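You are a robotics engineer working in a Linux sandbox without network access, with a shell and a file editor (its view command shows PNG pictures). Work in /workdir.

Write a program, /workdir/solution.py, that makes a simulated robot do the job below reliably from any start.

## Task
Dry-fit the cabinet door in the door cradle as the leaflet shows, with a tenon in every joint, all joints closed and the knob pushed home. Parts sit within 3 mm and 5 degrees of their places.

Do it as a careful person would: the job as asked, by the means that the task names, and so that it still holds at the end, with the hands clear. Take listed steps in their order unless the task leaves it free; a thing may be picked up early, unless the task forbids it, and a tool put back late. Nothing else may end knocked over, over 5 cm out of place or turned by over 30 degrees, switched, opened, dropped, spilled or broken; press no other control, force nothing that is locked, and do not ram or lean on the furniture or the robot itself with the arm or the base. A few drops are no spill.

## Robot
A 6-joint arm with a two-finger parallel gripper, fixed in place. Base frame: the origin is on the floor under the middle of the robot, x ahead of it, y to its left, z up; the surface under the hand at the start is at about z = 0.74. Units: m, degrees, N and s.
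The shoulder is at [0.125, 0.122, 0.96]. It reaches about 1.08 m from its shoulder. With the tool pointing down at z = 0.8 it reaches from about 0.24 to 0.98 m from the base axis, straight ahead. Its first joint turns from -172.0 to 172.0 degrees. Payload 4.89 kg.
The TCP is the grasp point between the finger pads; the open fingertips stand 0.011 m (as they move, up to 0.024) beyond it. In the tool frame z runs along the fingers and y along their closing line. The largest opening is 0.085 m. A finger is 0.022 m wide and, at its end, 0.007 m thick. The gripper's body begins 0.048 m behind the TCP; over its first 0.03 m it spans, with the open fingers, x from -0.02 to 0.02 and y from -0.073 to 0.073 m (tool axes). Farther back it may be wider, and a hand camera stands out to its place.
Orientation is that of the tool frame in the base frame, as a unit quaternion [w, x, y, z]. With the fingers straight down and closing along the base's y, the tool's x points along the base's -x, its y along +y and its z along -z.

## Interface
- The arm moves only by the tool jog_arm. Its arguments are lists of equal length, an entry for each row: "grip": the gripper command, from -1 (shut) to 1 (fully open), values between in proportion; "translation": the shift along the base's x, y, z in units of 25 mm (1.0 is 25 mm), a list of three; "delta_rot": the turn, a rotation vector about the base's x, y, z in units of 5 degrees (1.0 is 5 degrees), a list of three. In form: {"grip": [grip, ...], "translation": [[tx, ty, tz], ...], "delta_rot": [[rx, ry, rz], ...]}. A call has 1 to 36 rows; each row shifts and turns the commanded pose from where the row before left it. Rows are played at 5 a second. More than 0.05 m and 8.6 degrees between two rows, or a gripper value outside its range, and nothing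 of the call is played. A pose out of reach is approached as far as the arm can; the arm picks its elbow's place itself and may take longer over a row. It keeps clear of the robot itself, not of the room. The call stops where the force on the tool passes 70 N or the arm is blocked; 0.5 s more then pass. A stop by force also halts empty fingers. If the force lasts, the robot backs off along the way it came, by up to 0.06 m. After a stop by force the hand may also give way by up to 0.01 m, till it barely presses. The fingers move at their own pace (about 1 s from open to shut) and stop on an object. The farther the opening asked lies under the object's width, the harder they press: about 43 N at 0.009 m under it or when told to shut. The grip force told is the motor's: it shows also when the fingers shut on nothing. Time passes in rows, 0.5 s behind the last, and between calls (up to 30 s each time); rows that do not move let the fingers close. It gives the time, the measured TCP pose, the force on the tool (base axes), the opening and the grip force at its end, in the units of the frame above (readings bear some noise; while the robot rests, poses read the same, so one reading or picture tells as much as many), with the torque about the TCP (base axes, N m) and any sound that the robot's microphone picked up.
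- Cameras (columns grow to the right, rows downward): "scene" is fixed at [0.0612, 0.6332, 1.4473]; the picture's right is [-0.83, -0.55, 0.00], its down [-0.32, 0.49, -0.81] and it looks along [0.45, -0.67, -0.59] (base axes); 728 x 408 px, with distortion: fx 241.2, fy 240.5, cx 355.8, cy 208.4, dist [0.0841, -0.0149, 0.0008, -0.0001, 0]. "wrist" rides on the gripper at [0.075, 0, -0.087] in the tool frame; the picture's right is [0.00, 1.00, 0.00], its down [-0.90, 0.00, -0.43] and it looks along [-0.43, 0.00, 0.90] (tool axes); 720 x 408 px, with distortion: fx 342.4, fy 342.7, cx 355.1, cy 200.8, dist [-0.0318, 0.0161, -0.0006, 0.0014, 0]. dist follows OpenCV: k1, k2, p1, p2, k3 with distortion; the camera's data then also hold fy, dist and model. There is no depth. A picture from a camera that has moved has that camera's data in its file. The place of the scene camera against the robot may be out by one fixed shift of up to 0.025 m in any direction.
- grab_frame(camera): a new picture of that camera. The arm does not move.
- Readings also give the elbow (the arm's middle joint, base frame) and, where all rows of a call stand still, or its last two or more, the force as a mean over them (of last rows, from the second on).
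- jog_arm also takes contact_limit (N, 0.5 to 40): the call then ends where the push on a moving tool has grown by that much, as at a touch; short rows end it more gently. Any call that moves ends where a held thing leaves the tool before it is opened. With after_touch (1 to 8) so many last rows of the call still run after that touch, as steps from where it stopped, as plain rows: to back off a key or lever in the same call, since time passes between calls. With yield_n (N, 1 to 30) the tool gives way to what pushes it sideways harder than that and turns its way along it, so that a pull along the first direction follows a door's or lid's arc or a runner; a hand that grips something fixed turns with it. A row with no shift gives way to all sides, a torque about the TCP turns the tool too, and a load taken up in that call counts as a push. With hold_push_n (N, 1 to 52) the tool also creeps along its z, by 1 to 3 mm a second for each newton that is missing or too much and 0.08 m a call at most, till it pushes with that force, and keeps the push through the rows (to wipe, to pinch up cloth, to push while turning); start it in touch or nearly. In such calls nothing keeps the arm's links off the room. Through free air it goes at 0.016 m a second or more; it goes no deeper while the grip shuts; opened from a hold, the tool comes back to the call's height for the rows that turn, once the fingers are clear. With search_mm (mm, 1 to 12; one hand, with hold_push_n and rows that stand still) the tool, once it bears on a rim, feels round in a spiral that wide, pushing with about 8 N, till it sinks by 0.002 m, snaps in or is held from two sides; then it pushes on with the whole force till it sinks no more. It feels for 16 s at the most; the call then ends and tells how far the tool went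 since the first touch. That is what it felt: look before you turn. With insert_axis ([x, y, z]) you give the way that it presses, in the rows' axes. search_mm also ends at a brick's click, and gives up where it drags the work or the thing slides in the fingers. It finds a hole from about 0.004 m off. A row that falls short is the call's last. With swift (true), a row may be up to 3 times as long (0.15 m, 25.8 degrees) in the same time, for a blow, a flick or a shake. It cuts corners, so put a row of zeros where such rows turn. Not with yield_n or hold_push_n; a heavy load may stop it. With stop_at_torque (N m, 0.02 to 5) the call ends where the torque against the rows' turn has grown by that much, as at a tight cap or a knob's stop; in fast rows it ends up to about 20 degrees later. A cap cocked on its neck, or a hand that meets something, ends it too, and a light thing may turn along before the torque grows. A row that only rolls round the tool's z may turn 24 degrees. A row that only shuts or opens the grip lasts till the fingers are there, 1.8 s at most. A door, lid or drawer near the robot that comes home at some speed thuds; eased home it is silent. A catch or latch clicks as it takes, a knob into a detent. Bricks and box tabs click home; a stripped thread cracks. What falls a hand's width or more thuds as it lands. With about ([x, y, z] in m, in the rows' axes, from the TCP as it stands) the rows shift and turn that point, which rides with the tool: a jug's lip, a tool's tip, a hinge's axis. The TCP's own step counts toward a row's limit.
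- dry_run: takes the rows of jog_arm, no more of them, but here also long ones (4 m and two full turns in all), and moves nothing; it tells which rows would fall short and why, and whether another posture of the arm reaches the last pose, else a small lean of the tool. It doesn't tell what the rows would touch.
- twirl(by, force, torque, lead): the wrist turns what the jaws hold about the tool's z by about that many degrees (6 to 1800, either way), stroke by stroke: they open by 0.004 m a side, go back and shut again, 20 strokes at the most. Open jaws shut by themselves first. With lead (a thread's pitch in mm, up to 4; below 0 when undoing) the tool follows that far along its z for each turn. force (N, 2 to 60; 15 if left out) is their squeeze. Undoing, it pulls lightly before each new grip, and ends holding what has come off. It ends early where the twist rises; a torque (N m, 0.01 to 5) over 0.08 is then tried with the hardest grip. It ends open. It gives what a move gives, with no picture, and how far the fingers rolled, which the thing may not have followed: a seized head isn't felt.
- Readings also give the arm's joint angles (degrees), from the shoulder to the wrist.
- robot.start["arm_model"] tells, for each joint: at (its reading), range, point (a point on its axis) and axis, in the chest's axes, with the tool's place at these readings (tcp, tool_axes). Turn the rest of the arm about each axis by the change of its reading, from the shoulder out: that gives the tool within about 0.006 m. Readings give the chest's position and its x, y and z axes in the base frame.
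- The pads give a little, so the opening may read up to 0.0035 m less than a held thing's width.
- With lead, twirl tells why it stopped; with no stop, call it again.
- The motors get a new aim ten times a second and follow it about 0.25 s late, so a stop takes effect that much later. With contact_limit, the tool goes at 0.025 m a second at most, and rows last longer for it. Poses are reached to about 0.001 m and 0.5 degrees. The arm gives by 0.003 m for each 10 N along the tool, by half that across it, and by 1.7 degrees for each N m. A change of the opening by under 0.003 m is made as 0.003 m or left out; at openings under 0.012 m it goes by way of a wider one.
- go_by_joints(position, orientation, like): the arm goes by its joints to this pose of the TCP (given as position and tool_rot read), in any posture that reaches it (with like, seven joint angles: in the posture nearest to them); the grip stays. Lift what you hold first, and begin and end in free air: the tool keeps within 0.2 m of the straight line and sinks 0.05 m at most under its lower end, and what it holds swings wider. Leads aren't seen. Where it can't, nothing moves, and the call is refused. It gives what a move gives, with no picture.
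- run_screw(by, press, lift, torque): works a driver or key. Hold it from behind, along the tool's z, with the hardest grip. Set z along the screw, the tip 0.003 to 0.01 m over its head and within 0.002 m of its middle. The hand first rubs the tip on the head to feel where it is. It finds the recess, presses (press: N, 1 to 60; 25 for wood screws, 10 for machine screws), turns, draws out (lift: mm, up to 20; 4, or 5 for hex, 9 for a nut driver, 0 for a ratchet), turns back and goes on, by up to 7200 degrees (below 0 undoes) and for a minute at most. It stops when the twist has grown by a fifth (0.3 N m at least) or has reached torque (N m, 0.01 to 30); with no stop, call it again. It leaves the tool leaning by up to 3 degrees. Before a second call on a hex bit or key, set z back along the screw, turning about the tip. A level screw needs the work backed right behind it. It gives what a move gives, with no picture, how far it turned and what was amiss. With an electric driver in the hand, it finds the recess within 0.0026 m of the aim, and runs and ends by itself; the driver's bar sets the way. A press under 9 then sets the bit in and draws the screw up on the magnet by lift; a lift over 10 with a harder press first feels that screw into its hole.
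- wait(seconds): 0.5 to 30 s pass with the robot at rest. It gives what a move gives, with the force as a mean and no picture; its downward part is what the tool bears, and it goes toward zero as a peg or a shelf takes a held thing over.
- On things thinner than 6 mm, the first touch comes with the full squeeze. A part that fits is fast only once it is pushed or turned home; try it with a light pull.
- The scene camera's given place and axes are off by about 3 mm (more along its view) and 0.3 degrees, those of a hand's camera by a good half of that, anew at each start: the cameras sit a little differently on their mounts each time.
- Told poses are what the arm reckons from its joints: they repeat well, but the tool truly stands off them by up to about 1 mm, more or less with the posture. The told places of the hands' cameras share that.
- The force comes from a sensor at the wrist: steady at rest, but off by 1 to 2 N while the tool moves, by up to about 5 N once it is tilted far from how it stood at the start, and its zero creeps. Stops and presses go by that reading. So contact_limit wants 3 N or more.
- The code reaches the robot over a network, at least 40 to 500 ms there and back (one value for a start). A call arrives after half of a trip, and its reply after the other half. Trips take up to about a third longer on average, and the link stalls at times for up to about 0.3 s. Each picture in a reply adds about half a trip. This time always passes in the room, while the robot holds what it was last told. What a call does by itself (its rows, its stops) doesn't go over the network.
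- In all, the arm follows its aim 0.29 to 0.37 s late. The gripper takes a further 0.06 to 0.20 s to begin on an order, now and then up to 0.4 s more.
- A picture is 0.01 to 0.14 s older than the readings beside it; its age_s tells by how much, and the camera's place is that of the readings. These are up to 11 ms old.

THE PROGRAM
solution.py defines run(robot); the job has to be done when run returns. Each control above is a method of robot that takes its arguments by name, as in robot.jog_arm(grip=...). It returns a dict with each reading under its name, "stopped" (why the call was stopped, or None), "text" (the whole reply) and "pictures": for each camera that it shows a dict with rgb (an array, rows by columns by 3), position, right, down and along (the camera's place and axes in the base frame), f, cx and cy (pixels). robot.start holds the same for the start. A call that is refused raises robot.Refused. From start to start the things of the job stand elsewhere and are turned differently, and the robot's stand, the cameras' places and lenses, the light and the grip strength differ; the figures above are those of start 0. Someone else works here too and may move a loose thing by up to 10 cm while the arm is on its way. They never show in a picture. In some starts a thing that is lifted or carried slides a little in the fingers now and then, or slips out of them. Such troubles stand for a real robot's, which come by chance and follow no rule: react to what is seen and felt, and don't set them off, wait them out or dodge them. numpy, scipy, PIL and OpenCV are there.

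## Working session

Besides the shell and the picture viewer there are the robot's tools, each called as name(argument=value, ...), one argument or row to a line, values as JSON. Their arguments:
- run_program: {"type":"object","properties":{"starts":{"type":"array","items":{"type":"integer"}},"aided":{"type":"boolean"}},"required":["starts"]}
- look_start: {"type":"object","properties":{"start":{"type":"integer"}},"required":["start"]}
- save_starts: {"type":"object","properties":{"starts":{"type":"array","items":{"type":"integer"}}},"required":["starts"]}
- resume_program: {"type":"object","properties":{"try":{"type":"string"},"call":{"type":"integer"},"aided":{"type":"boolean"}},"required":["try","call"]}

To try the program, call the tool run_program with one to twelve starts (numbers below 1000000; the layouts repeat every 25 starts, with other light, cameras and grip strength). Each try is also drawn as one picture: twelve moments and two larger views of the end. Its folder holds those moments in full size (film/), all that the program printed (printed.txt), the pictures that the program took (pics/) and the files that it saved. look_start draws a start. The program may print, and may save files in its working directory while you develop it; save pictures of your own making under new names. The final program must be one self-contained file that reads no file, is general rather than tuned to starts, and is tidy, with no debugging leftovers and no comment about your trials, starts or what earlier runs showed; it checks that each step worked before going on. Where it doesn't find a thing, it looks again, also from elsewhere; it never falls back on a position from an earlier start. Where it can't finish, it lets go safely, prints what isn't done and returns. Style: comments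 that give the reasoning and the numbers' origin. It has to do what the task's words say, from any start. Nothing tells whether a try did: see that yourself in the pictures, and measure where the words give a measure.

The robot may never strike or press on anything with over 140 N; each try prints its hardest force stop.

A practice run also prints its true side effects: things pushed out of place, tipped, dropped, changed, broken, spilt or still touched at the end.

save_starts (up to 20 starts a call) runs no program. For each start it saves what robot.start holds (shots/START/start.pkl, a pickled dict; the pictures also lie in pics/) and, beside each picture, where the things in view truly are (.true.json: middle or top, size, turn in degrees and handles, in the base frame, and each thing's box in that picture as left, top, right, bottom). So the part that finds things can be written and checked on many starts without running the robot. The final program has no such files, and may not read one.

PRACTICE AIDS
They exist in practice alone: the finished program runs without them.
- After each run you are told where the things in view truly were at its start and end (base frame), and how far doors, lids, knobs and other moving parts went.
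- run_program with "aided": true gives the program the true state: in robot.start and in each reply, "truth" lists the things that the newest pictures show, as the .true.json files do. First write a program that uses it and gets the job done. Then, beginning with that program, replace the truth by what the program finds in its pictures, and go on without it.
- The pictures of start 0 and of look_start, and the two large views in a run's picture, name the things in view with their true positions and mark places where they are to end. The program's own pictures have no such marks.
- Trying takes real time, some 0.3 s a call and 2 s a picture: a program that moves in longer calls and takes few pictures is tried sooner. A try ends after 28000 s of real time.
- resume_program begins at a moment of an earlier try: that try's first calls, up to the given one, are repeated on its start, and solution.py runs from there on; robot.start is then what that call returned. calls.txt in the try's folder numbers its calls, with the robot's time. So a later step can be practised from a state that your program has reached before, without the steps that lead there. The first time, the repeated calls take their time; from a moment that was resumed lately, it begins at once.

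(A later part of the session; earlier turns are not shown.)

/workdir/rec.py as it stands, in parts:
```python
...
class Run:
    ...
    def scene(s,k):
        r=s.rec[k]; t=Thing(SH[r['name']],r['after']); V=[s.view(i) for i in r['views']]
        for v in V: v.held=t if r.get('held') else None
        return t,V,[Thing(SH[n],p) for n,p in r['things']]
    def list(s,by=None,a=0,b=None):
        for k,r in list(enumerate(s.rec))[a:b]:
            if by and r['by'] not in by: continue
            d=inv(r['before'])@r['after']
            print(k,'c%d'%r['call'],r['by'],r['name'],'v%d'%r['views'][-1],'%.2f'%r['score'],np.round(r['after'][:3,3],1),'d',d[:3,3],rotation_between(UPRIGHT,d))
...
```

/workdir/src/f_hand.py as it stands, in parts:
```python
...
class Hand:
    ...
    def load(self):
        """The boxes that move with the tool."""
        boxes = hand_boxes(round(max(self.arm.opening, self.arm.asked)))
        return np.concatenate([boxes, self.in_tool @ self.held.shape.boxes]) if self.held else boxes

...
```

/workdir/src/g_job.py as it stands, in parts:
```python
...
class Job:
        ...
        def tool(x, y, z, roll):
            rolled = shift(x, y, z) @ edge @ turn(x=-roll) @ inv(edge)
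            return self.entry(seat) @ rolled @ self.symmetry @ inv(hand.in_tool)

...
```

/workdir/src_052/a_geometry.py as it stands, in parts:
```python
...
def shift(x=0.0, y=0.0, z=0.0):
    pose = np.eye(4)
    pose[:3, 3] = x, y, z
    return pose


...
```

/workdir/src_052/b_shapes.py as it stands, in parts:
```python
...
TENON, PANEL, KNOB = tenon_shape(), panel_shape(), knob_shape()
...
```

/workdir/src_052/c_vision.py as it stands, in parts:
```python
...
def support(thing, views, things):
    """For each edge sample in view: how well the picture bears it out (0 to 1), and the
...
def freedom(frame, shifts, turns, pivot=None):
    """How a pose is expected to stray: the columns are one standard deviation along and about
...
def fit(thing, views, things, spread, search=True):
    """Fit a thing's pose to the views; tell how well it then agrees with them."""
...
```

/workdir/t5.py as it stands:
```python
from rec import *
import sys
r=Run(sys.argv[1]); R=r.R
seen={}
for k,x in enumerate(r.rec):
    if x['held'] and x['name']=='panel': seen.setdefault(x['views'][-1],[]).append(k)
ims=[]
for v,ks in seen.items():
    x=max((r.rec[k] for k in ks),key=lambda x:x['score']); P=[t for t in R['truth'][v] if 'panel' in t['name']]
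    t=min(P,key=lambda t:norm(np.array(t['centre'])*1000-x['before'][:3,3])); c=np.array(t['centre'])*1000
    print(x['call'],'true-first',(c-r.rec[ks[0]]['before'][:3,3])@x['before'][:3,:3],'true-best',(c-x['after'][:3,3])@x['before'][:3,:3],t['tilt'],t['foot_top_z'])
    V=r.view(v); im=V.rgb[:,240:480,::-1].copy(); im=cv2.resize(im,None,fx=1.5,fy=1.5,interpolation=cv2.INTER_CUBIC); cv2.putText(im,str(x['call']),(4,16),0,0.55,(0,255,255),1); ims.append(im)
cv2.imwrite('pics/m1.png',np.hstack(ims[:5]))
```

```bash
cd /workdir; python3 logs.py 054; grep -hE " check 0\.[345]" runs/054*/log.txt | cut -c1-100; sed -n 1,270p src/d_search.py
```

```text
84 |ps hd1|flt hd-0|mlt hd0|llt hd0|fr H(-1,0,-0) d-1|mr hd-1|lr hd-1|fp hd0|lp hd1|fut hd1|mut hd-0|lut hd-0|bs hd-0|k h pppppppppppppppppppppppinch45.6
85 |ps hd0|flt hd0|mlt hd-0|llt hd0|fr hd-1|mr hd-0|lr H(-0,6,-1) d-0|fp H(-0,12,-0) d1|lp hd0|fut hd0|mut hd2|lut hd1|bs hd-0|k h pppppppppppppinch45.6
86 |ps hd1|flt hd1|mlt hd0|llt hd0|fr hd-0|mr hd-1|lr hd-0|fp hd0|lp hd1|fut hd1|mut hd0|lut hd1|bs hd-1|k h ppppinch46.0
100 |ps hd0|flt H(2,1,0) d1|mlt hd-1|llt hd1|fr hd-0|mr hd-1|lr SLIP@466 <fell@466> <found 802,5,795 up -0.0 -0.0 1.0 s0.70 @498>|lr hd-0|fp hd-0|lp hd-0|fut hd-1|mut hd-1|lut hd-0|bs hd-1|k h ppppppppinch45.3
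101 |ps hd1|flt H(0,4,0) d1|mlt hd0|llt hd0|fr hd-1|mr hd-0|lr hd-0|fp SLIP@550 <fell@550> <found 596,-219,753 up -0.2 -1.0 -0.0 s0.82 @589>|fp! <drag shove panel -0.40 0 0 [0.35 -130.00 0.00]@589> <found 594,-243,753 up 0.2 1.0 -0.0 s0.81 @640>|fp! <drag panel inf 0 0 0 62 [-140.35 519.90 0.94]@640> <found 371,241,783 up -0.9 -0.3 0.0 s0.16 @685> <found 447,5,743 up 0.0 -1.0 -0.0 s0.85 @743>|fp! <park c0 up 0 0 1> h|fp! <drag panel inf 0 0 0 22 [-38.90 -200.03 -0.32]@785> <found 414,-183,743 up 0.0 1.0 -0.0 s0.85 @831>|fp! <park c0 up 0 0 -1> h H(-2,20,1) H(12,11,8) hh|fp hd1|lp hd0|fut hd0|mut hd0|lut hd1|bs H(1,6,5) d-2|k h ppppppppppinch45.6
291 check 0.55 [-0.41 0.11 0.52] [-0.08 0.40 -0.06]
568 check 0.47 [-0.02 -0.05 1.50] [-0.01 0.06 -0.07]
626 check 0.49 [0.07 0.36 1.38] [-0.11 0.04 0.05]
# ---------------------------------------------------------------------------------------------
# Finding: where on the bench a shape's top outline shows in several pictures at once
# ---------------------------------------------------------------------------------------------

CELL = 2.0
BENCH_X = np.arange(340.0, 1140.0, CELL)
BENCH_Y = np.arange(-740.0, 540.0, CELL)


# The attitudes in which a part can rest on a level top, in groups: upright first, and each group
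# at most a quarter turn of the hand from an earlier one.  The knob lies on its head's rim and peg,
# tilted by 72 degrees; let go at 100 degrees, it sinks into that attitude.
ON_END, ON_FACE, UPSIDE_DOWN = [turn(y=90), turn(y=-90)], [turn(x=90), turn(x=-90)], [turn(x=180)]
ATTITUDES = {PLAIN_STILE: [[UPRIGHT], ON_END, ON_FACE + UPSIDE_DOWN],
             BORED_STILE: [[UPRIGHT], ON_END, ON_FACE + UPSIDE_DOWN],
             END_RAIL: [[UPRIGHT] + UPSIDE_DOWN, ON_END + ON_FACE],
             TWIN_RAIL: [[UPRIGHT] + UPSIDE_DOWN, ON_END + ON_FACE],
             TENON: [[UPRIGHT] + UPSIDE_DOWN, ON_FACE],
             KNOB: [[turn(y=tilt) @ way for tilt in tilts for way in KNOB.symmetries]
                    for tilts in ((72, 0), (100,), (180,))]}


def resting(shape, attitude, floor=TABLE):
    """The pose of a shape that rests in this attitude over the base frame's origin."""
    surface = np.vstack(shape.bodies) if shape.bodies else corners(shape.boxes)
    return shift(z=floor - apply(attitude, surface)[:, 2].min()) @ attitude


class Survey:
    """A set of views in which things are searched for."""

    def __init__(self, views):
        self.views = views
        self.spectra = {}

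    def spectrum(self, height):
        """The views' edges laid onto the level plane at this height, as a Fourier transform.

        An edge is a complex number of twice its angle.  Edges that truly lie at this height fall
        on the same cell from every view and add up; all others smear out.
        """
        if height not in self.spectra:
            grid = np.stack(np.meshgrid(BENCH_X, BENCH_Y, [height], indexing="ij"), -1)[:, :, 0]
            total, count = np.zeros(grid.shape[:2], np.complex64), np.zeros(grid.shape[:2])
            for view in self.views:
                pixels = view.project(grid.reshape(-1, 3)).reshape(*grid.shape[:2], 2)
                plan = cv2.GaussianBlur(view.sample(pixels), (0, 0), 0.7)
                slope = np.gradient(plan, axis=0) + 1j * np.gradient(plan, axis=1)
                field = (slope ** 2).sum(2) / view.grain ** 2
                shown = cv2.remap(view.unmasked(), pixels.astype(np.float32), None, cv2.INTER_NEAREST)
                total += shown * field / (abs(field) + 16)
                count += shown
            self.spectra[height] = fft.fft2((total / np.maximum(count, 1.5)).astype(np.complex64))
        return self.spectra[height]

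    def candidates(self, shape, rest, number):
        """The poses, best first, at which the shape's level outline matches the laid-out edges."""
        edges = moved_edges(rest, shape.edges)[:, :6]
        if shape.bodies:
            edges = np.vstack(outline(Thing(shape, rest), lambda points: points[:, :2]))
        else:
            edges = edges[edges[:, 2] > edges[:, 2].max() - 0.1]
        spectrum = self.spectrum(round(edges[:, 2].mean()))
        points, normals = edges[:, :2] @ (1, 1j), edges[:, 3:5] @ (1j, -1)
        best = np.full(spectrum.shape, -1.0)
        headings = np.zeros(spectrum.shape)
        # From one heading to the next the outline's far end moves by two cells.  Only the stand
        # looks much different after half a turn.
        for angle in np.arange(0, np.pi * (1 + (shape is STAND)), 2 * CELL / abs(points).max()):
            cells = points * np.exp(1j * angle) / CELL
            pattern = np.zeros(spectrum.shape, np.complex64)
            np.add.at(pattern, (np.rint(cells.real).astype(int), np.rint(cells.imag).astype(int)),
                      (normals * np.exp(1j * angle)) ** 2)
            match = fft.ifft2(spectrum * fft.fft2(pattern).conj()).real / len(points)
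            headings[match > best] = np.degrees(angle)
            best = np.maximum(best, match)
        i, j = np.nonzero(best == cv2.dilate(best, np.ones((9, 9))))
        order = np.argsort(-best[i, j])[:number]
        return [(best[i, j], shift(BENCH_X[i], BENCH_Y[j]) @ turn(z=headings[i, j]) @ rest)
                for i, j in zip(i[order], j[order])]

    def leaflet(self):
        """The leaflet is found as the sheet that is white inside its edges and not outside."""
        u, v = np.meshgrid(np.linspace(-225, 225, 16), np.linspace(-163.5, 163.5, 12))
        inside = ((abs(u) < 210) & (abs(v) < 148.5)).ravel()
        marks = apply(SHEET, np.c_[u.ravel(), v.ravel(), 0 * u.ravel()])
        # In its least channel paper is the brightest thing in view; table and oak stay under 80 %.
        least = [view.image.min(2) * view.unmasked() for view in self.views]
        paper = np.percentile(least, 99.7)
        whites = [np.clip((image / paper - 0.74) / 0.12, 0, 1).astype(np.float32) for image in least]

        def match(trials):
            flat = (marks[:, :2] @ (1, 1j)) * np.exp(1j * np.radians(trials[:, 2:]))
            points = np.stack([flat.real + trials[:, :1], flat.imag + trials[:, 1:2],
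                               0 * flat.real + marks[:, 2] + TABLE], -1).reshape(-1, 3)
            white = 0
            for view, mask in zip(self.views, whites):
                pixels = view.project(points).astype(np.float32).reshape(len(trials), -1, 2)
                white = white + cv2.remap(mask, pixels, None, cv2.INTER_LINEAR)
            return white[:, inside].sum(1) - 3 * white[:, ~inside].sum(1)

        random = np.random.default_rng(0)
        trials = random.uniform((750, -450, -115), (1150, 300, -65), (1500, 3))
        for scatter in (25, 12, 6, 3):
            best = trials[np.argsort(-match(trials))[:10]]
            steps = random.normal(size=(400, 3)) * (scatter, scatter, scatter / 5)
            trials = np.vstack([best, np.repeat(best, 40, axis=0) + steps])
        x, y, angle = trials[match(trials).argmax()]
        return Thing(LEAFLET, shift(x, y, TABLE) @ turn(z=angle))


# ---------------------------------------------------------------------------------------------
# Finding a stray part, which may lie or lean any way: by the edges that no known thing explains
# ---------------------------------------------------------------------------------------------

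class Traces:
    """For each pixel of a view: how far the nearest unexplained edge is, by its direction, and
    how deep the known room lies behind it (0 where the picture can tell nothing new)."""

    DIRECTIONS = 8

    def __init__(self, view, things, cradle):
        self.view = view
        size = view.lens.size
        pixels = np.mgrid[1.5:size[1]:4, 1.5:size[0]:4][::-1].reshape(2, -1).T
        eye, rays = view.camera[:3, 3], view.lens.rays(pixels) @ view.camera[:3, :3].T
        depth = first_hit(eye, rays, np.concatenate([[bench_frame(cradle) @ BENCH], boxes_of(things)]))
        # Print is full of edges, and so is the room beyond the bench.
        printed = [*grown(boxes_of(t for t in things if t.shape is LEAFLET), 8), cradle.pose @ LETTERING]
        depth[first_hit(eye, rays, np.array(printed)) <= depth] = 0
        depth = cv2.erode(np.float32(depth.reshape(size[::-1] // 4)), np.ones((2, 2)))
        self.depth = cv2.resize(depth, tuple(size), interpolation=cv2.INTER_NEAREST)
        telling = view.unmasked()
        for thing in things:
            edges = view.edges(thing, things)
            ends = np.stack([view.project(edges[:, :3] + d * edges[:, 3:]) for d in (-3, 3)], 1)
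            cv2.polylines(telling, np.rint(ends).astype(np.int32), False, 0, 3)
        self.depth *= telling

        # Slopes in grains per pixel.  A true edge loses half of its slope in a wide blur, a shadow none.
        slope, soft = ((cv2.Sobel(image, -1, 1, 0) + 1j * cv2.Sobel(image, -1, 0, 1)) / (8 * view.grain)
                       for image in (view.image, cv2.GaussianBlur(view.image, (0, 0), 3)))
        ridges = cv2.Canny(np.int16(100 * slope.real), np.int16(100 * slope.imag), 170, 330, L2gradient=True)
        edges = (ridges > 0) & (self.depth > 0) & (norm(slope, axis=2) - norm(soft, axis=2) > 1.3)
        doubled = np.angle((slope ** 2).sum(2))
        self.distance = np.uint8([  # in quarter pixels
            4 * cv2.distanceTransform(np.uint8(~edges | (np.cos(doubled - angle) < 0.75)), cv2.DIST_L2, 3).clip(0, 63)
            for angle in np.arange(self.DIRECTIONS) * 2 * np.pi / self.DIRECTIONS])

    def evidence(self, sketch, poses, blur):
        """For each pose: edges that show add to it, missing ones take away; `blur` is in mm."""
        lens, poses = self.view.lens, inv(self.view.camera) @ poses
        turns, places = poses[:, :3, :3].swapaxes(1, 2), poses[:, None, :3, 3]
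        points = sketch[:, :3] @ turns + places
        if sketch.shape[1] == 6:  # a rounded shape shows a point where its surface is seen edgewise
            across = sketch[:, 3:] @ turns
            shown = 3 * (abs((across * unit(points)).sum(2)) < 0.2)
        else:
            across = np.cross(points, sketch[:, 3:6] @ turns)
            shown = np.minimum(*((faces @ turns * points).sum(2) for faces in (sketch[:, 6:9], sketch[:, 9:]))) < 0
        pixels = np.rint(lens.project(points.reshape(-1, 3))).astype(int)
        u, v = np.clip(pixels, 0, lens.size - 1).T.reshape(2, len(poses), -1)
        direction = np.rint(np.arctan2(across[..., 1], across[..., 0]) / np.pi * self.DIRECTIONS).astype(int)
        miss = self.distance[direction % self.DIRECTIONS, v, u] / 4 * points[..., 2] / lens.focal[0]
        shown = shown * (points[..., 2] < self.depth[v, u] + 3)
        return (shown * (np.exp(-0.5 * (miss / blur) ** 2) - 0.3)).mean(1)


class Relief:
    """The heights of what is known to stand on the table, in cells of 3 mm."""

    def __init__(self, things):
        self.corner = np.array([BENCH_X[0], BENCH_Y[0]])
        cells = np.mgrid[BENCH_X[0]:BENCH_X[-1]:3, BENCH_Y[0]:BENCH_Y[-1]:3, 0:1][..., 0].transpose(1, 2, 0)
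        sky, ground = 1e7 * Z, np.concatenate([[TABLE_TOP], boxes_of(things)])
        self.heights = np.array([sky[2] * (1 - first_hit(sky, row - sky, ground)) for row in cells])

    def drop(self, poses, points):
        """The poses, moved up or down till the first of these points of the part bears."""
        points = points @ poses[:, :3, :3].swapaxes(1, 2) + poses[:, None, :3, 3]
        cells = (points[..., :2] - self.corner) / 3 + 0.5
        i, j = np.clip(cells, 0, np.subtract(self.heights.shape, 1)).astype(int).T
        poses = poses.copy()
        poses[:, 2, 3] += (self.heights[i, j].T - points[..., 2]).max(1)
        return poses


def sketch_of(shape):
    """A few samples that stand for a shape: of its box's edges, or, for the knob, (point, normal)
    where it reaches farthest in each of many directions."""
    if shape is not KNOB:
        return box_edges(shape.boxes[0], shape.half.max() / 4)
    heights, angles = np.linspace(-0.99, 0.99, 120), 2.4 * np.arange(120)  # the golden angle spreads them evenly
    normals = np.c_[np.sqrt(1 - heights ** 2)[:, None] * np.c_[np.cos(angles), np.sin(angles)], heights]
    surface = np.vstack(shape.bodies)
    return np.c_[surface[(surface @ normals.T).argmax(0)], normals]


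def hunt(shape, traces, relief, spot, scatter):
    """The pose near `spot` in which a shape's sketch best explains the traces, or None if nothing
    shows.  Many random poses are dropped onto the relief; the best breed, with ever less change."""
    random, sketch = np.random.default_rng(0), sketch_of(shape)
    levers = np.maximum(np.roll(shape.half, 1), np.roll(shape.half, 2))
    quarter_turns = Rotation.create_group("O")

    def dropped(places, scatter):
        """Half of them rest on a face, the others on an edge."""
        count = len(places)
        angles = random.uniform(0, (45, 360), (count, 2)) * random.integers((0, 1), 2, (count, 2))
        poses = np.tile(UPRIGHT, (count, 1, 1))
        poses[:, :3, :3] = (Rotation.from_euler("xz", angles, degrees=True)
                            * quarter_turns[random.integers(24, size=count)]).as_matrix()
        poses[:, :3, 3] = random.normal(places, scatter)
        return relief.drop(poses, sketch[:, :3])

    def changed(poses, size):
        sizes = size * random.uniform(0.2, 1.5, (len(poses), 1)) * random.normal(size=(2, len(poses), 3))
        steps = np.tile(UPRIGHT, (len(poses), 1, 1))
        steps[:, :3, :3] = Rotation.from_rotvec(sizes[0] / levers).as_matrix()
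        steps[:, :3, 3] = sizes[1] * (1 + shape.half / 60)  # long edges say little about lengthwise shifts
        return poses @ steps

    poses = dropped(np.tile(spot, (30000, 1)), scatter)
    for blur in np.geomspace(6, 1, 16):
        scores = np.concatenate([sum(trace.evidence(sketch, batch, blur) for trace in traces)
                                 for batch in np.array_split(poses, len(poses) // 1000)])
        best = poses[np.argsort(-scores)[:int(12 * blur ** 2)]]
        parents = best[random.integers(len(best), size=4000)]
        poses = np.concatenate([best, changed(parents[:3000], blur / 2),
                                dropped(parents[3000:, :3, 3], shape.half.mean() / 3)])
    note("hunt", scores.max())
    return best[0] if scores.max() > 0.05 else None


def make_out(shape, pose, views, things, relief):
    """The pose that explains the views best, given that of a shape's sketch: any way round, and
    at rest on a level top unless leaning fits clearly better."""
    angle = np.degrees(1.5 / shape.half.max())
    ways = [UPRIGHT] if shape in (TENON, PANEL, KNOB) else [UPRIGHT, *HALF_TURNS]
    if shape is KNOB:  # the sketch tells mainly where its head is
        levels = [shift(*apply(pose, KNOB_HEAD)) @ turn(z=yaw) @ turn(y=tilt) @ shift(*-KNOB_HEAD)
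                  for tilt in (0, 72, 180) for yaw in range(0, 360, 30 if tilt % 180 else 360)]
    else:
        up = pose[:3, abs(pose[2, :3]).argmax()]
        levels = [nudged(pose, np.r_[0, 0, 0, righting(up * np.sign(up[2]))]) @ way for way in ways]
    hull = sketch_of(shape) if shape is KNOB else box_edges(shape.boxes[0], 5)
    starts = [(pose @ way, [1.5] * 3, [angle] * 3, 1) for way in ways]
    starts += [(level, (1.5, 1.5, 0.3), (0, 0, angle), 1.2) for level in relief.drop(np.array(levels), hull[:, :3])]
    ranked = []
    for start, shifts, turns, weight in starts:
        part = Thing(shape, start)
        fit(part, views, things, freedom(UPRIGHT, shifts, turns))
        ranked.append((weight * evidence(part, views, things), part.pose))
    note("make_out", np.array([score for score, _ in ranked]))
    pose = max(ranked, key=lambda entry: entry[0])[1]
    if shape is KNOB:  # turned about its axis so that one of the holds on it is level
        x, y, z = pose[:3, 2]
        return shift(*pose[:3, 3]) @ turn(z=np.degrees(np.arctan2(y, x))) @ turn(y=np.degrees(np.arctan2(np.hypot(x, y), z)))
    return pose
```

```bash
cd /workdir && awk '$1>=830 && $1<=985' runs/054_start101/log.txt | cut -c1-150; python3 t5.py 054_start101
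```

```text
831 hunt 1.04
831 make_out [326.82 392.90]
831 found panel [413.90 -183.14 743.21] [0.00 1.00 -0.00] 0.85
831 plan first panel inf None
831 park panel 0.00 [685.14 128.89 809.58] [0.00 0.00 -1.00]
850 grip 6.70 6.00 [0.32 -0.30 0.18]
855 stood [-0.30 0.31 16.64] [0.40 -0.70 0.20]
861 square 6.10 [-4.40 0.16 -0.05] [0.06 0.08 0.07] 1.55
867 square 6.10 [0.26 -0.74 -0.04] [-0.12 -0.04 -0.02] 1.50
873 hold 0.58 0.65 [0.22 0.74 0.01] [-0.24 0.08 -0.01]
877 hold 0.60 0.71 [-1.57 0.16 19.55] [-0.68 0.96 0.11]
881 hold 0.58 0.74 [12.38 -0.93 10.56] [0.80 7.61 -0.09]
885 hold 0.79 0.85 [0.87 -0.16 0.21] [0.19 0.18 0.04]
889 hold 0.81 0.87 [0.37 0.34 -0.17] [-0.31 0.02 0.07]
892 probe [689.90 98.00 891.30] [-0.33 -0.31 0.47]
893 probe [689.90 98.00 891.20] [-0.32 -0.17 3.07]
895 plan first panel 3.01 [0.00 -51.00 6.00 0.00]
908 bore at door False
924 grip 6.10 6.00 [0.03 -0.04 -1.53]
931 hold 0.82 0.82 [-0.38 0.11 0.20] [0.05 -0.29 -0.04]
940 probe [659.80 -137.10 1006.90] [0.44 -0.20 0.12]
941 probe [659.70 -136.90 1005.70] [0.46 -0.55 0.02]
942 probe [659.80 -136.90 1004.80] [0.42 -0.45 0.17]
943 probe [659.80 -137.00 1002.40] [0.12 -0.52 0.28]
944 down 1.01 [0.20 0.30 1.00] True
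955 check 0.79 [0.67 0.22 0.51] [-0.07 0.10 0.19]
955 plan last panel 2.07 [-0.00 -51.00 6.00 0.00]
968 bore at door False
984 grip 6.10 6.00 [0.43 -0.14 0.74]
861 true-first [24.28  0.2   0.  ] true-best [0.69 0.04 0.05] 0 [0.74, 0.864]
867 true-first [28.32 -1.33  0.04] true-best [ 0.   -0.59  0.11] 0 [0.74, 0.864]
873 true-first [14.56 -0.6  22.3 ] true-best [ 4.47 -0.18  6.41] 0 [0.765, 0.889]
877 true-first [14.87 -1.38 22.47] true-best [14.02 -1.44  2.87] 0 [0.765, 0.89]
881 true-first [16.46 -1.41  7.49] true-best [ 3.03 -0.33 -1.67] 2 [0.779, 0.906]
885 true-first [ 3.88 -0.43 -1.48] true-best [-1.04 -0.22  1.04] 5 [0.786, 0.918]
889 true-first [ 3.54  0.33 -1.86] true-best [ 0.57 -0.01  0.02] 4 [0.786, 0.916]
931 true-first [ 0.28 -0.22  0.81] true-best [-0.18 -0.11  0.45] 0 [0.946, 1.07]
989 true-first [ 0.37  0.2  -0.64] true-best [ 0.1   0.1  -0.97] 0 [0.947, 1.071]
```

View /workdir/runs/054_start101/film.png

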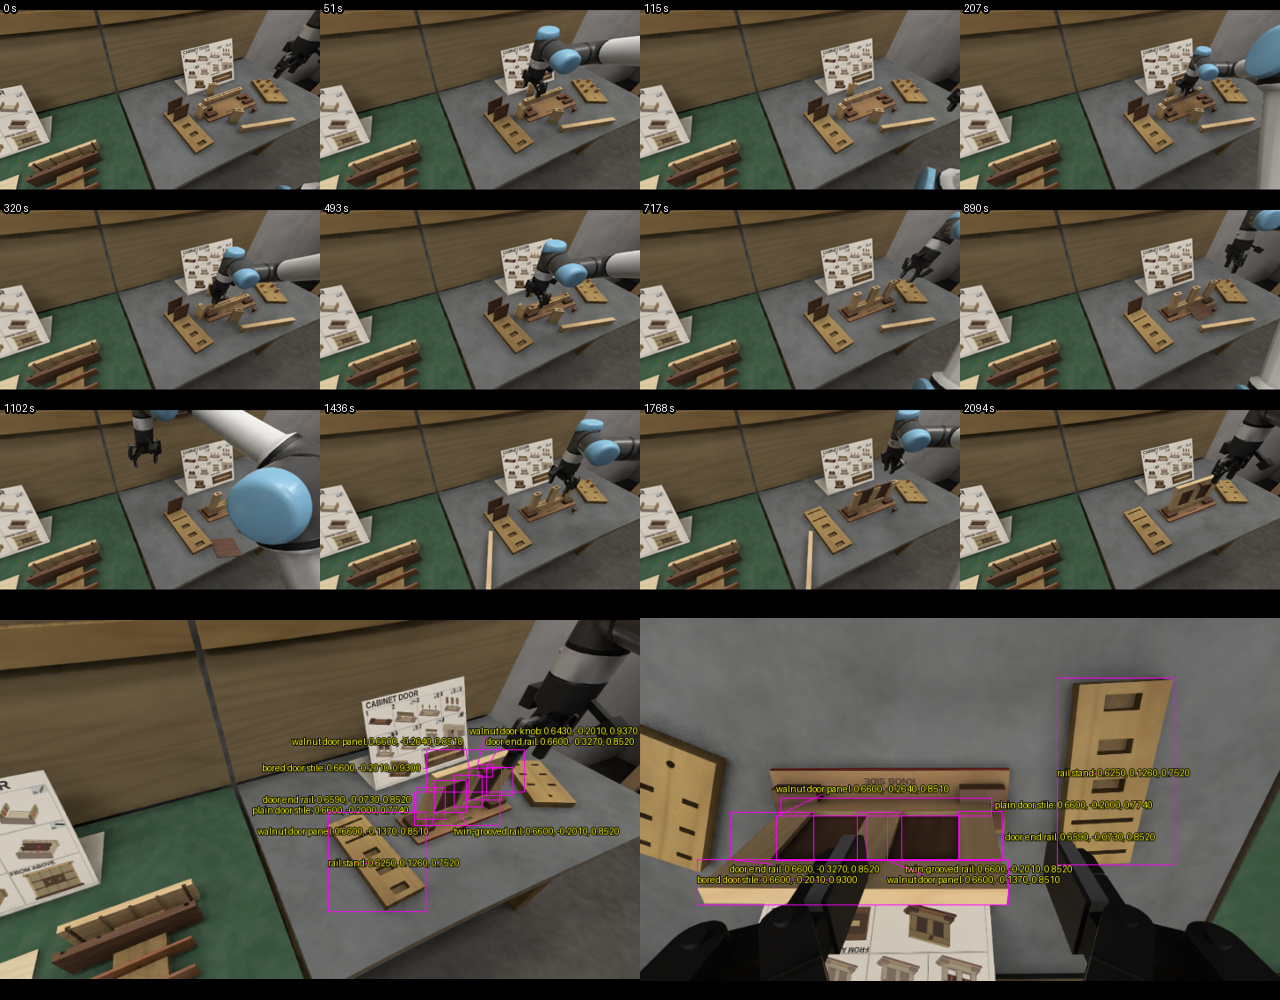

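```bash
cd /workdir && cat > t6.py <<'E'
from rec import *
for d in sorted(glob.glob('/workdir/runs/0[3-5]*_start*')):
    if not os.path.exists(d+'/rec.pkl'): continue
    R=pickle.load(open(d+'/rec.pkl','rb'))
    if not R.get('truth') or not R['truth'][-1]: continue
    seen={}
    for k,x in enumerate(R['rec']):
        if x.get('held') and x['by'] in('trial','check_hold'): seen.setdefault(x['views'][-1],[]).append(k)
    lastv=-9
    for v,ks in seen.items():
        x=R['rec'][ks[0]]; tr=R['truth'][v] if v<len(R['truth']) else None
        first=v>lastv+1; lastv=v
        if not tr or not first: continue
        key=x['name'].split()[-1]
        P=[t for t in tr if key in t['name'] and 'block' not in t['name']]
        if not P: continue
        t=min(P,key=lambda t:norm(np.array(t['centre'])*1000-x['before'][:3,3])); c=np.array(t['centre'])*1000
        T=R['views'][v]['tool']; e=(c-x['before'][:3,3])@T[:3,:3]
        if 3.5<norm(e)<60 and T[2,2]>-0.985: print(os.path.basename(d),x['call'],x['name'],'slide in tool',e.round(1),'gravity in tool',(-T[2,:3]).round(2))
E
python3 t6.py
```

```text
030_start35 152 plain stile slide in tool [ 0.5 -0.2  5.2] gravity in tool [ 0.13 -0.18  0.98]
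037_start30 447 end rail slide in tool [-1.   0.   3.5] gravity in tool [-0.71  0.    0.71]
038_start25 458 panel slide in tool [-14.5  -4.8  10.7] gravity in tool [-0.38 -0.    0.92]
046_start50 1421 panel slide in tool [-8.9 -0.4  8.4] gravity in tool [ 0.6 -0.   0.8]
047_start50 1163 panel slide in tool [-3.3 -4.2 13.7] gravity in tool [-0.26  0.    0.97]
048_start77 707 panel slide in tool [ 7.   0.1 13.6] gravity in tool [ 0.5  -0.01  0.86]
048_start78 433 twin-grooved rail slide in tool [ 0.7 -0.1  3.5] gravity in tool [-0.61 -0.    0.79]
050_start75 1023 panel slide in tool [-0.8 -0.8 14.5] gravity in tool [-0.26  0.    0.97]
052_start80 150 plain stile slide in tool [-0.3  0.4 22.7] gravity in tool [0.   0.18 0.98]
052_start80 1021 panel slide in tool [ 2.4  0.3 23.3] gravity in tool [0.26 0.   0.96]
052_start80 1147 panel slide in tool [-11.6  -0.4  19.3] gravity in tool [-0.27  0.01  0.96]
053_start80 1023 panel slide in tool [17.5  0.  -4.7] gravity in tool [0.26 0.   0.97]
```

```bash
cd /workdir && cat > t7.py <<'E'
from rec import *
import sys
from multiprocessing import Pool
def job(d):
    out=[]
    R=pickle.load(open(d+'/rec.pkl','rb'))
    if not R.get('truth') or not R['truth'][-1]: return out
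    r=Run(os.path.basename(d)); r.d=d
    seen={}
    for k,x in enumerate(R['rec']):
        if x.get('held') and x['by'] in('trial',): seen.setdefault(x['views'][-1],[]).append(k)
    lastv=-9
    for v,ks in seen.items():
        x=R['rec'][ks[0]]; tr=R['truth'][v] if v<len(R['truth']) else None
        if abs(norm(x['spread'][:3,0])-0.5)>0.01: continue
        first=v>lastv+1; lastv=v
        if not tr or not first: continue
        key=x['name'].split()[-1]
        P=[t for t in tr if key in t['name'] and 'block' not in t['name']]
        if not P: continue
        t=min(P,key=lambda t:norm(np.array(t['centre'])*1000-x['before'][:3,3])); c=np.array(t['centre'])*1000
        if norm(c-x['before'][:3,3])>60: continue
        try: part,V,T=r.scene(ks[0])
        except Exception as e: continue
        view=V[0]; view.lens.mount=x['mount']; exp=x['before']; S=x['spread']
        # pivot from the spread
        A=np.vstack([np.cross(np.eye(3),np.radians(S[3:,3+i])).T for i in range(3)]); piv=np.linalg.lstsq(A,S[:3,3:].T.ravel(),rcond=None)[0]
        roll=norm(S[3:,5]); n=len(ks)-1; depth=(n-2)*4-2 if n<22 else 45
        def trial(slide,shifts,pitch,sway):
            part.pose=shift(*slide)@exp
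            s=fit(part,[view],T,freedom(view.tool,shifts,(max(roll,sway),pitch,roll),piv-slide))
            sc,di=support(part,[view],T); L=di@view.tool[:3,[0,2]]
            w=np.linalg.eigvals(np.linalg.solve(L.T@L+np.eye(2),L.T@(sc[:,None]*L))).real.min()
            return s,w,(c-part.place)@view.tool[:3,:3]
        base=trial(0*Z,(0.5,0.4,0.5),0.3,0)
        a=np.arctan2(-view.tool[2,0],-view.tool[2,2]); res={}
        for ang in np.linspace(a,0,1+round(3*abs(a))):
            way=view.tool[:3,:3]@(np.sin(ang),0,np.cos(ang))
            res[ang]=[trial(dr*way,(1.5,0.4,2),2.5,3*(part.shape is PANEL and depth-dr<28)) for dr in range(-4,depth+5,4)]
        out.append((os.path.basename(d),x['call'],x['name'],base,res,(c-exp[:3,3])@view.tool[:3,:3]))
        r.cache.clear()
    return out
if __name__=='__main__':
    D=[d for d in sorted(glob.glob('/workdir/runs/0[3-5]*_start*')) if os.path.exists(d+'/rec.pkl')]
    with Pool(2) as p: O=sum(p.map(job,D,1),[])
    pickle.dump(O,open('holds.pkl','wb')); print(len(O))
E
time OMP_NUM_THREADS=1 timeout 570 python3 t7.py
```

```text
569
real	1m47.771s
user	3m24.990s
sys	0m1.310s
```

```bash
cd /workdir && cat > t8.py <<'E'
import pickle,numpy as np
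O=pickle.load(open('holds.pkl','rb'))
def ev(k,margin,fan,show=False,only=None):
    errs={}
    for d,call,name,base,res,e in O:
        kk=k if (only is None or name in only) else 0
        T=sum(list(res.values()) if fan else list(res.values())[:1],[])
        f=lambda t:t[0]+kk*t[1]
        b=max(T,key=f); ch=b if f(b)>f(base)+margin*(1+kk) and b[0]>0.42 else base
        err=np.hypot(ch[2][0],ch[2][2]*(0.5)); errs.setdefault(name,[]).append(err)
        if show and err>1.6: print('  ',d,call,name,'slide',e.round(1),'err',ch[2].round(1),'base %.2f %.2f best %.2f %.2f'%(*base[:2],*b[:2]),ch is b)
    print(k,margin,fan,{n.split()[0]:'%d/%d/%d'%(sum(np.array(v)>1.2),sum(np.array(v)>2),len(v)) for n,v in errs.items()})
ev(0,.08,False,True); ev(0,.08,True,True)
for k in (0.3,0.6,1): 
    for m in (0.06,0.08,0.11): ev(k,m,True)
E
python3 t8.py
```

```text
   030_start35 273 tenon slide [1.6 0.8 2.7] err [ 1.7  1.1 -0.8] base 0.64 0.14 best 0.75 0.24 True
   031_start58 998 knob slide [-0.8 -0.6  1.2] err [ 3.6 -0.2 -6. ] base 0.52 0.19 best 0.64 0.28 True
   035_start34 433 panel slide [-1.6  0.4 14.5] err [ 1.6  0.4 -0.9] base 0.69 0.04 best 0.89 0.10 True
   038_start25 458 panel slide [-14.5  -4.8  10.7] err [-9.1 -2.1 -1.7] base 0.50 0.02 best 0.79 0.08 True
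   040_start32 183 knob slide [-0.4 -0.   0.4] err [-1.4 -0.2  1.9] base 0.76 0.09 best 0.93 0.28 True
   046_start50 1421 panel slide [-8.9 -0.4  8.4] err [-4.2 -0.5 11.9] base 0.57 0.01 best 0.71 0.01 True
   048_start78 544 panel slide [0.5 0.3 4.1] err [1.3 0.3 3.8] base 0.71 0.08 best 0.76 0.09 False
   048_start78 1414 knob slide [0.8 0.3 0.7] err [-1.2  0.1  4.5] base 0.61 0.22 best 0.75 0.30 True
   048_start78 1713 knob slide [ 0.8 -0.1  2.1] err [-1.  -0.4  3.9] base 0.66 0.27 best 0.74 0.30 True
   052_start80 1021 panel slide [ 2.4  0.3 23.3] err [ 2.4  0.1 23.5] base 0.48 0.08 best 0.56 0.37 False
   052_start80 1147 panel slide [-11.6  -0.4  19.3] err [-8.4 -0.6  2.9] base 0.45 0.02 best 0.64 0.02 True
   054_start100 308 tenon slide [-0.9  0.8  3.3] err [-1.2  0.7  2.4] base 0.81 0.18 best 0.88 0.24 False
   054_start101 873 panel slide [11.7 -0.6 23.9] err [11.5 -1.4 23.9] base 0.58 0.03 best 0.65 0.08 False
0 0.08 False {'plain': '0/0/71', 'tenon': '8/0/180', 'end': '2/0/70', 'twin-grooved': '2/0/35', 'panel': '11/6/73', 'bored': '4/0/35', 'knob': '17/3/105'}
   030_start35 273 tenon slide [1.6 0.8 2.7] err [ 1.7  1.1 -0.8] base 0.64 0.14 best 0.75 0.24 True
   031_start58 998 knob slide [-0.8 -0.6  1.2] err [ 3.6 -0.2 -6. ] base 0.52 0.19 best 0.64 0.28 True
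   032_start58 982 knob slide [-0.4 -0.3  1.6] err [ 1.6  0.3 -3. ] base 0.43 0.19 best 0.55 0.21 True
   035_start34 433 panel slide [-1.6  0.4 14.5] err [ 1.6  0.4 -0.9] base 0.69 0.04 best 0.89 0.10 True
   038_start25 458 panel slide [-14.5  -4.8  10.7] err [-9.1 -2.1 -1.7] base 0.50 0.02 best 0.79 0.08 True
   040_start32 183 knob slide [-0.4 -0.   0.4] err [-1.4 -0.2  1.9] base 0.76 0.09 best 0.93 0.28 True
   046_start50 1421 panel slide [-8.9 -0.4  8.4] err [ -8.1  -0.6 -12.5] base 0.57 0.01 best 0.87 0.01 True
   048_start78 544 panel slide [0.5 0.3 4.1] err [1.3 0.3 3.8] base 0.71 0.08 best 0.76 0.09 False
   048_start78 1414 knob slide [0.8 0.3 0.7] err [-1.2  0.1  4.5] base 0.61 0.22 best 0.75 0.30 True
   048_start78 1713 knob slide [ 0.8 -0.1  2.1] err [-1.  -0.4  3.8] base 0.66 0.27 best 0.74 0.30 True
   052_start80 1021 panel slide [ 2.4  0.3 23.3] err [-3.4  0.1  7.6] base 0.48 0.08 best 0.56 0.37 True
   052_start80 1147 panel slide [-11.6  -0.4  19.3] err [-8.4 -0.6  2.9] base 0.45 0.02 best 0.64 0.02 True
   054_start100 308 tenon slide [-0.9  0.8  3.3] err [-1.2  0.7  2.4] base 0.81 0.18 best 0.88 0.24 False
   054_start101 873 panel slide [11.7 -0.6 23.9] err [11.5 -1.4 23.9] base 0.58 0.03 best 0.65 0.08 False
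0 0.08 True {'plain': '0/0/71', 'tenon': '8/0/180', 'end': '2/0/70', 'twin-grooved': '2/0/35', 'panel': '11/6/73', 'bored': '4/0/35', 'knob': '17/4/105'}
0.3 0.06 True {'plain': '0/0/71', 'tenon': '7/1/180', 'end': '2/0/70', 'twin-grooved': '2/0/35', 'panel': '11/6/73', 'bored': '4/0/35', 'knob': '20/6/105'}
0.3 0.08 True {'plain': '0/0/71', 'tenon': '8/0/180', 'end': '2/0/70', 'twin-grooved': '2/0/35', 'panel': '11/6/73', 'bored': '4/0/35', 'knob': '17/3/105'}
0.3 0.11 True {'plain': '0/0/71', 'tenon': '7/0/180', 'end': '2/0/70', 'twin-grooved': '3/1/35', 'panel': '12/7/73', 'bored': '4/0/35', 'knob': '14/2/105'}
0.6 0.06 True {'plain': '0/0/71', 'tenon': '7/1/180', 'end': '2/0/70', 'twin-grooved': '2/0/35', 'panel': '11/6/73', 'bored': '4/0/35', 'knob': '19/5/105'}
0.6 0.08 True {'plain': '0/0/71', 'tenon': '8/0/180', 'end': '2/0/70', 'twin-grooved': '2/0/35', 'panel': '11/6/73', 'bored': '4/0/35', 'knob': '16/3/105'}
0.6 0.11 True {'plain': '0/0/71', 'tenon': '7/0/180', 'end': '2/0/70', 'twin-grooved': '3/1/35', 'panel': '13/8/73', 'bored': '4/0/35', 'knob': '14/2/105'}
1 0.06 True {'plain': '0/0/71', 'tenon': '8/1/180', 'end': '2/0/70', 'twin-grooved': '2/0/35', 'panel': '11/6/73', 'bored': '4/0/35', 'knob': '19/4/105'}
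1 0.08 True {'plain': '0/0/71', 'tenon': '8/0/180', 'end': '2/0/70', 'twin-grooved': '2/0/35', 'panel': '12/7/73', 'bored': '4/0/35', 'knob': '14/2/105'}
1 0.11 True {'plain': '0/0/71', 'tenon': '7/0/180', 'end': '2/0/70', 'twin-grooved': '3/1/35', 'panel': '13/8/73', 'bored': '4/1/35', 'knob': '13/1/105'}
```

```bash
cd /workdir && cat > t9.py <<'E'
from rec import *
r=Run('054_start101'); R=r.R; last=None
for i,(v,tr) in enumerate(zip(R['views'],R['truth'])):
    S=[t for t in tr or [] if 'stand' in t['name']]
    if S and (S[0]['centre'],S[0]['yaw'])!=last: last=(S[0]['centre'],S[0]['yaw']); print(v['call'],last)
    if 855<v['call']<895:
        P=[t for t in tr if 'panel' in t['name']]
        print('   ',v['call'],v['tool'][:3,3],v['tool'][:3,2],v['tool'][:3,1],[(t['centre'],t['yaw'],t['tilt']) for t in P])
E
python3 t9.py; sed -n '866,875p' runs/054_start101/calls.txt
```

```text
10 ([0.625, 0.121, 0.752], -84.0)
661 ([0.625, 0.126, 0.752], -87.0)
    861 [ 460.  -197.5  857.2] [-0.12 -0.06 -0.99] [-0.51  0.86  0.01] [([0.493, -0.178, 0.802], 30.0, 0), ([0.745, 0.132, 0.81], -87.0, 0)]
    867 [ 463.9 -195.8  857. ] [-0.11 -0.06 -0.99] [-0.5   0.87 -0.  ] [([0.494, -0.179, 0.802], 30.0, 0), ([0.745, 0.132, 0.81], -87.0, 0)]
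    873 [686.8  94.1 904.2] [ 0.01 -0.13 -0.99] [-1.   -0.06  0.  ] [([0.686, 0.114, 0.827], 93.0, 0), ([0.745, 0.132, 0.81], -87.0, 0)]
    877 [687.3  94.1 904.2] [ 0.01 -0.12 -0.99] [-1.   -0.05 -0.  ] [([0.687, 0.114, 0.827], 93.0, 0), ([0.745, 0.132, 0.81], -87.0, 0)]
    881 [687.3  94.  923.2] [ 0.02 -0.1  -0.99] [-1.   -0.05 -0.02] [([0.688, 0.113, 0.842], 93.0, 2), ([0.745, 0.132, 0.81], -87.0, 0)]
    885 [686.4  96.7 929.6] [-0.    0.04 -1.  ] [-1.   -0.05  0.  ] [([0.685, 0.126, 0.852], 93.0, 5), ([0.745, 0.132, 0.81], -87.0, 0)]
    889 [686.7  98.2 928.8] [ 0.    0.03 -1.  ] [-1.   -0.05 -0.  ] [([0.685, 0.126, 0.851], 93.0, 4), ([0.745, 0.132, 0.81], -87.0, 0)]
866 1383.0 s jog_arm
867 1383.2 s grab_frame
868 1385.0 s jog_arm
869 1386.8 s jog_arm
870 1390.0 s jog_arm
871 1391.7 s jog_arm
872 1392.7 s jog_arm
873 1392.8 s grab_frame
874 1394.4 s jog_arm
875 1395.4 s jog_arm
```

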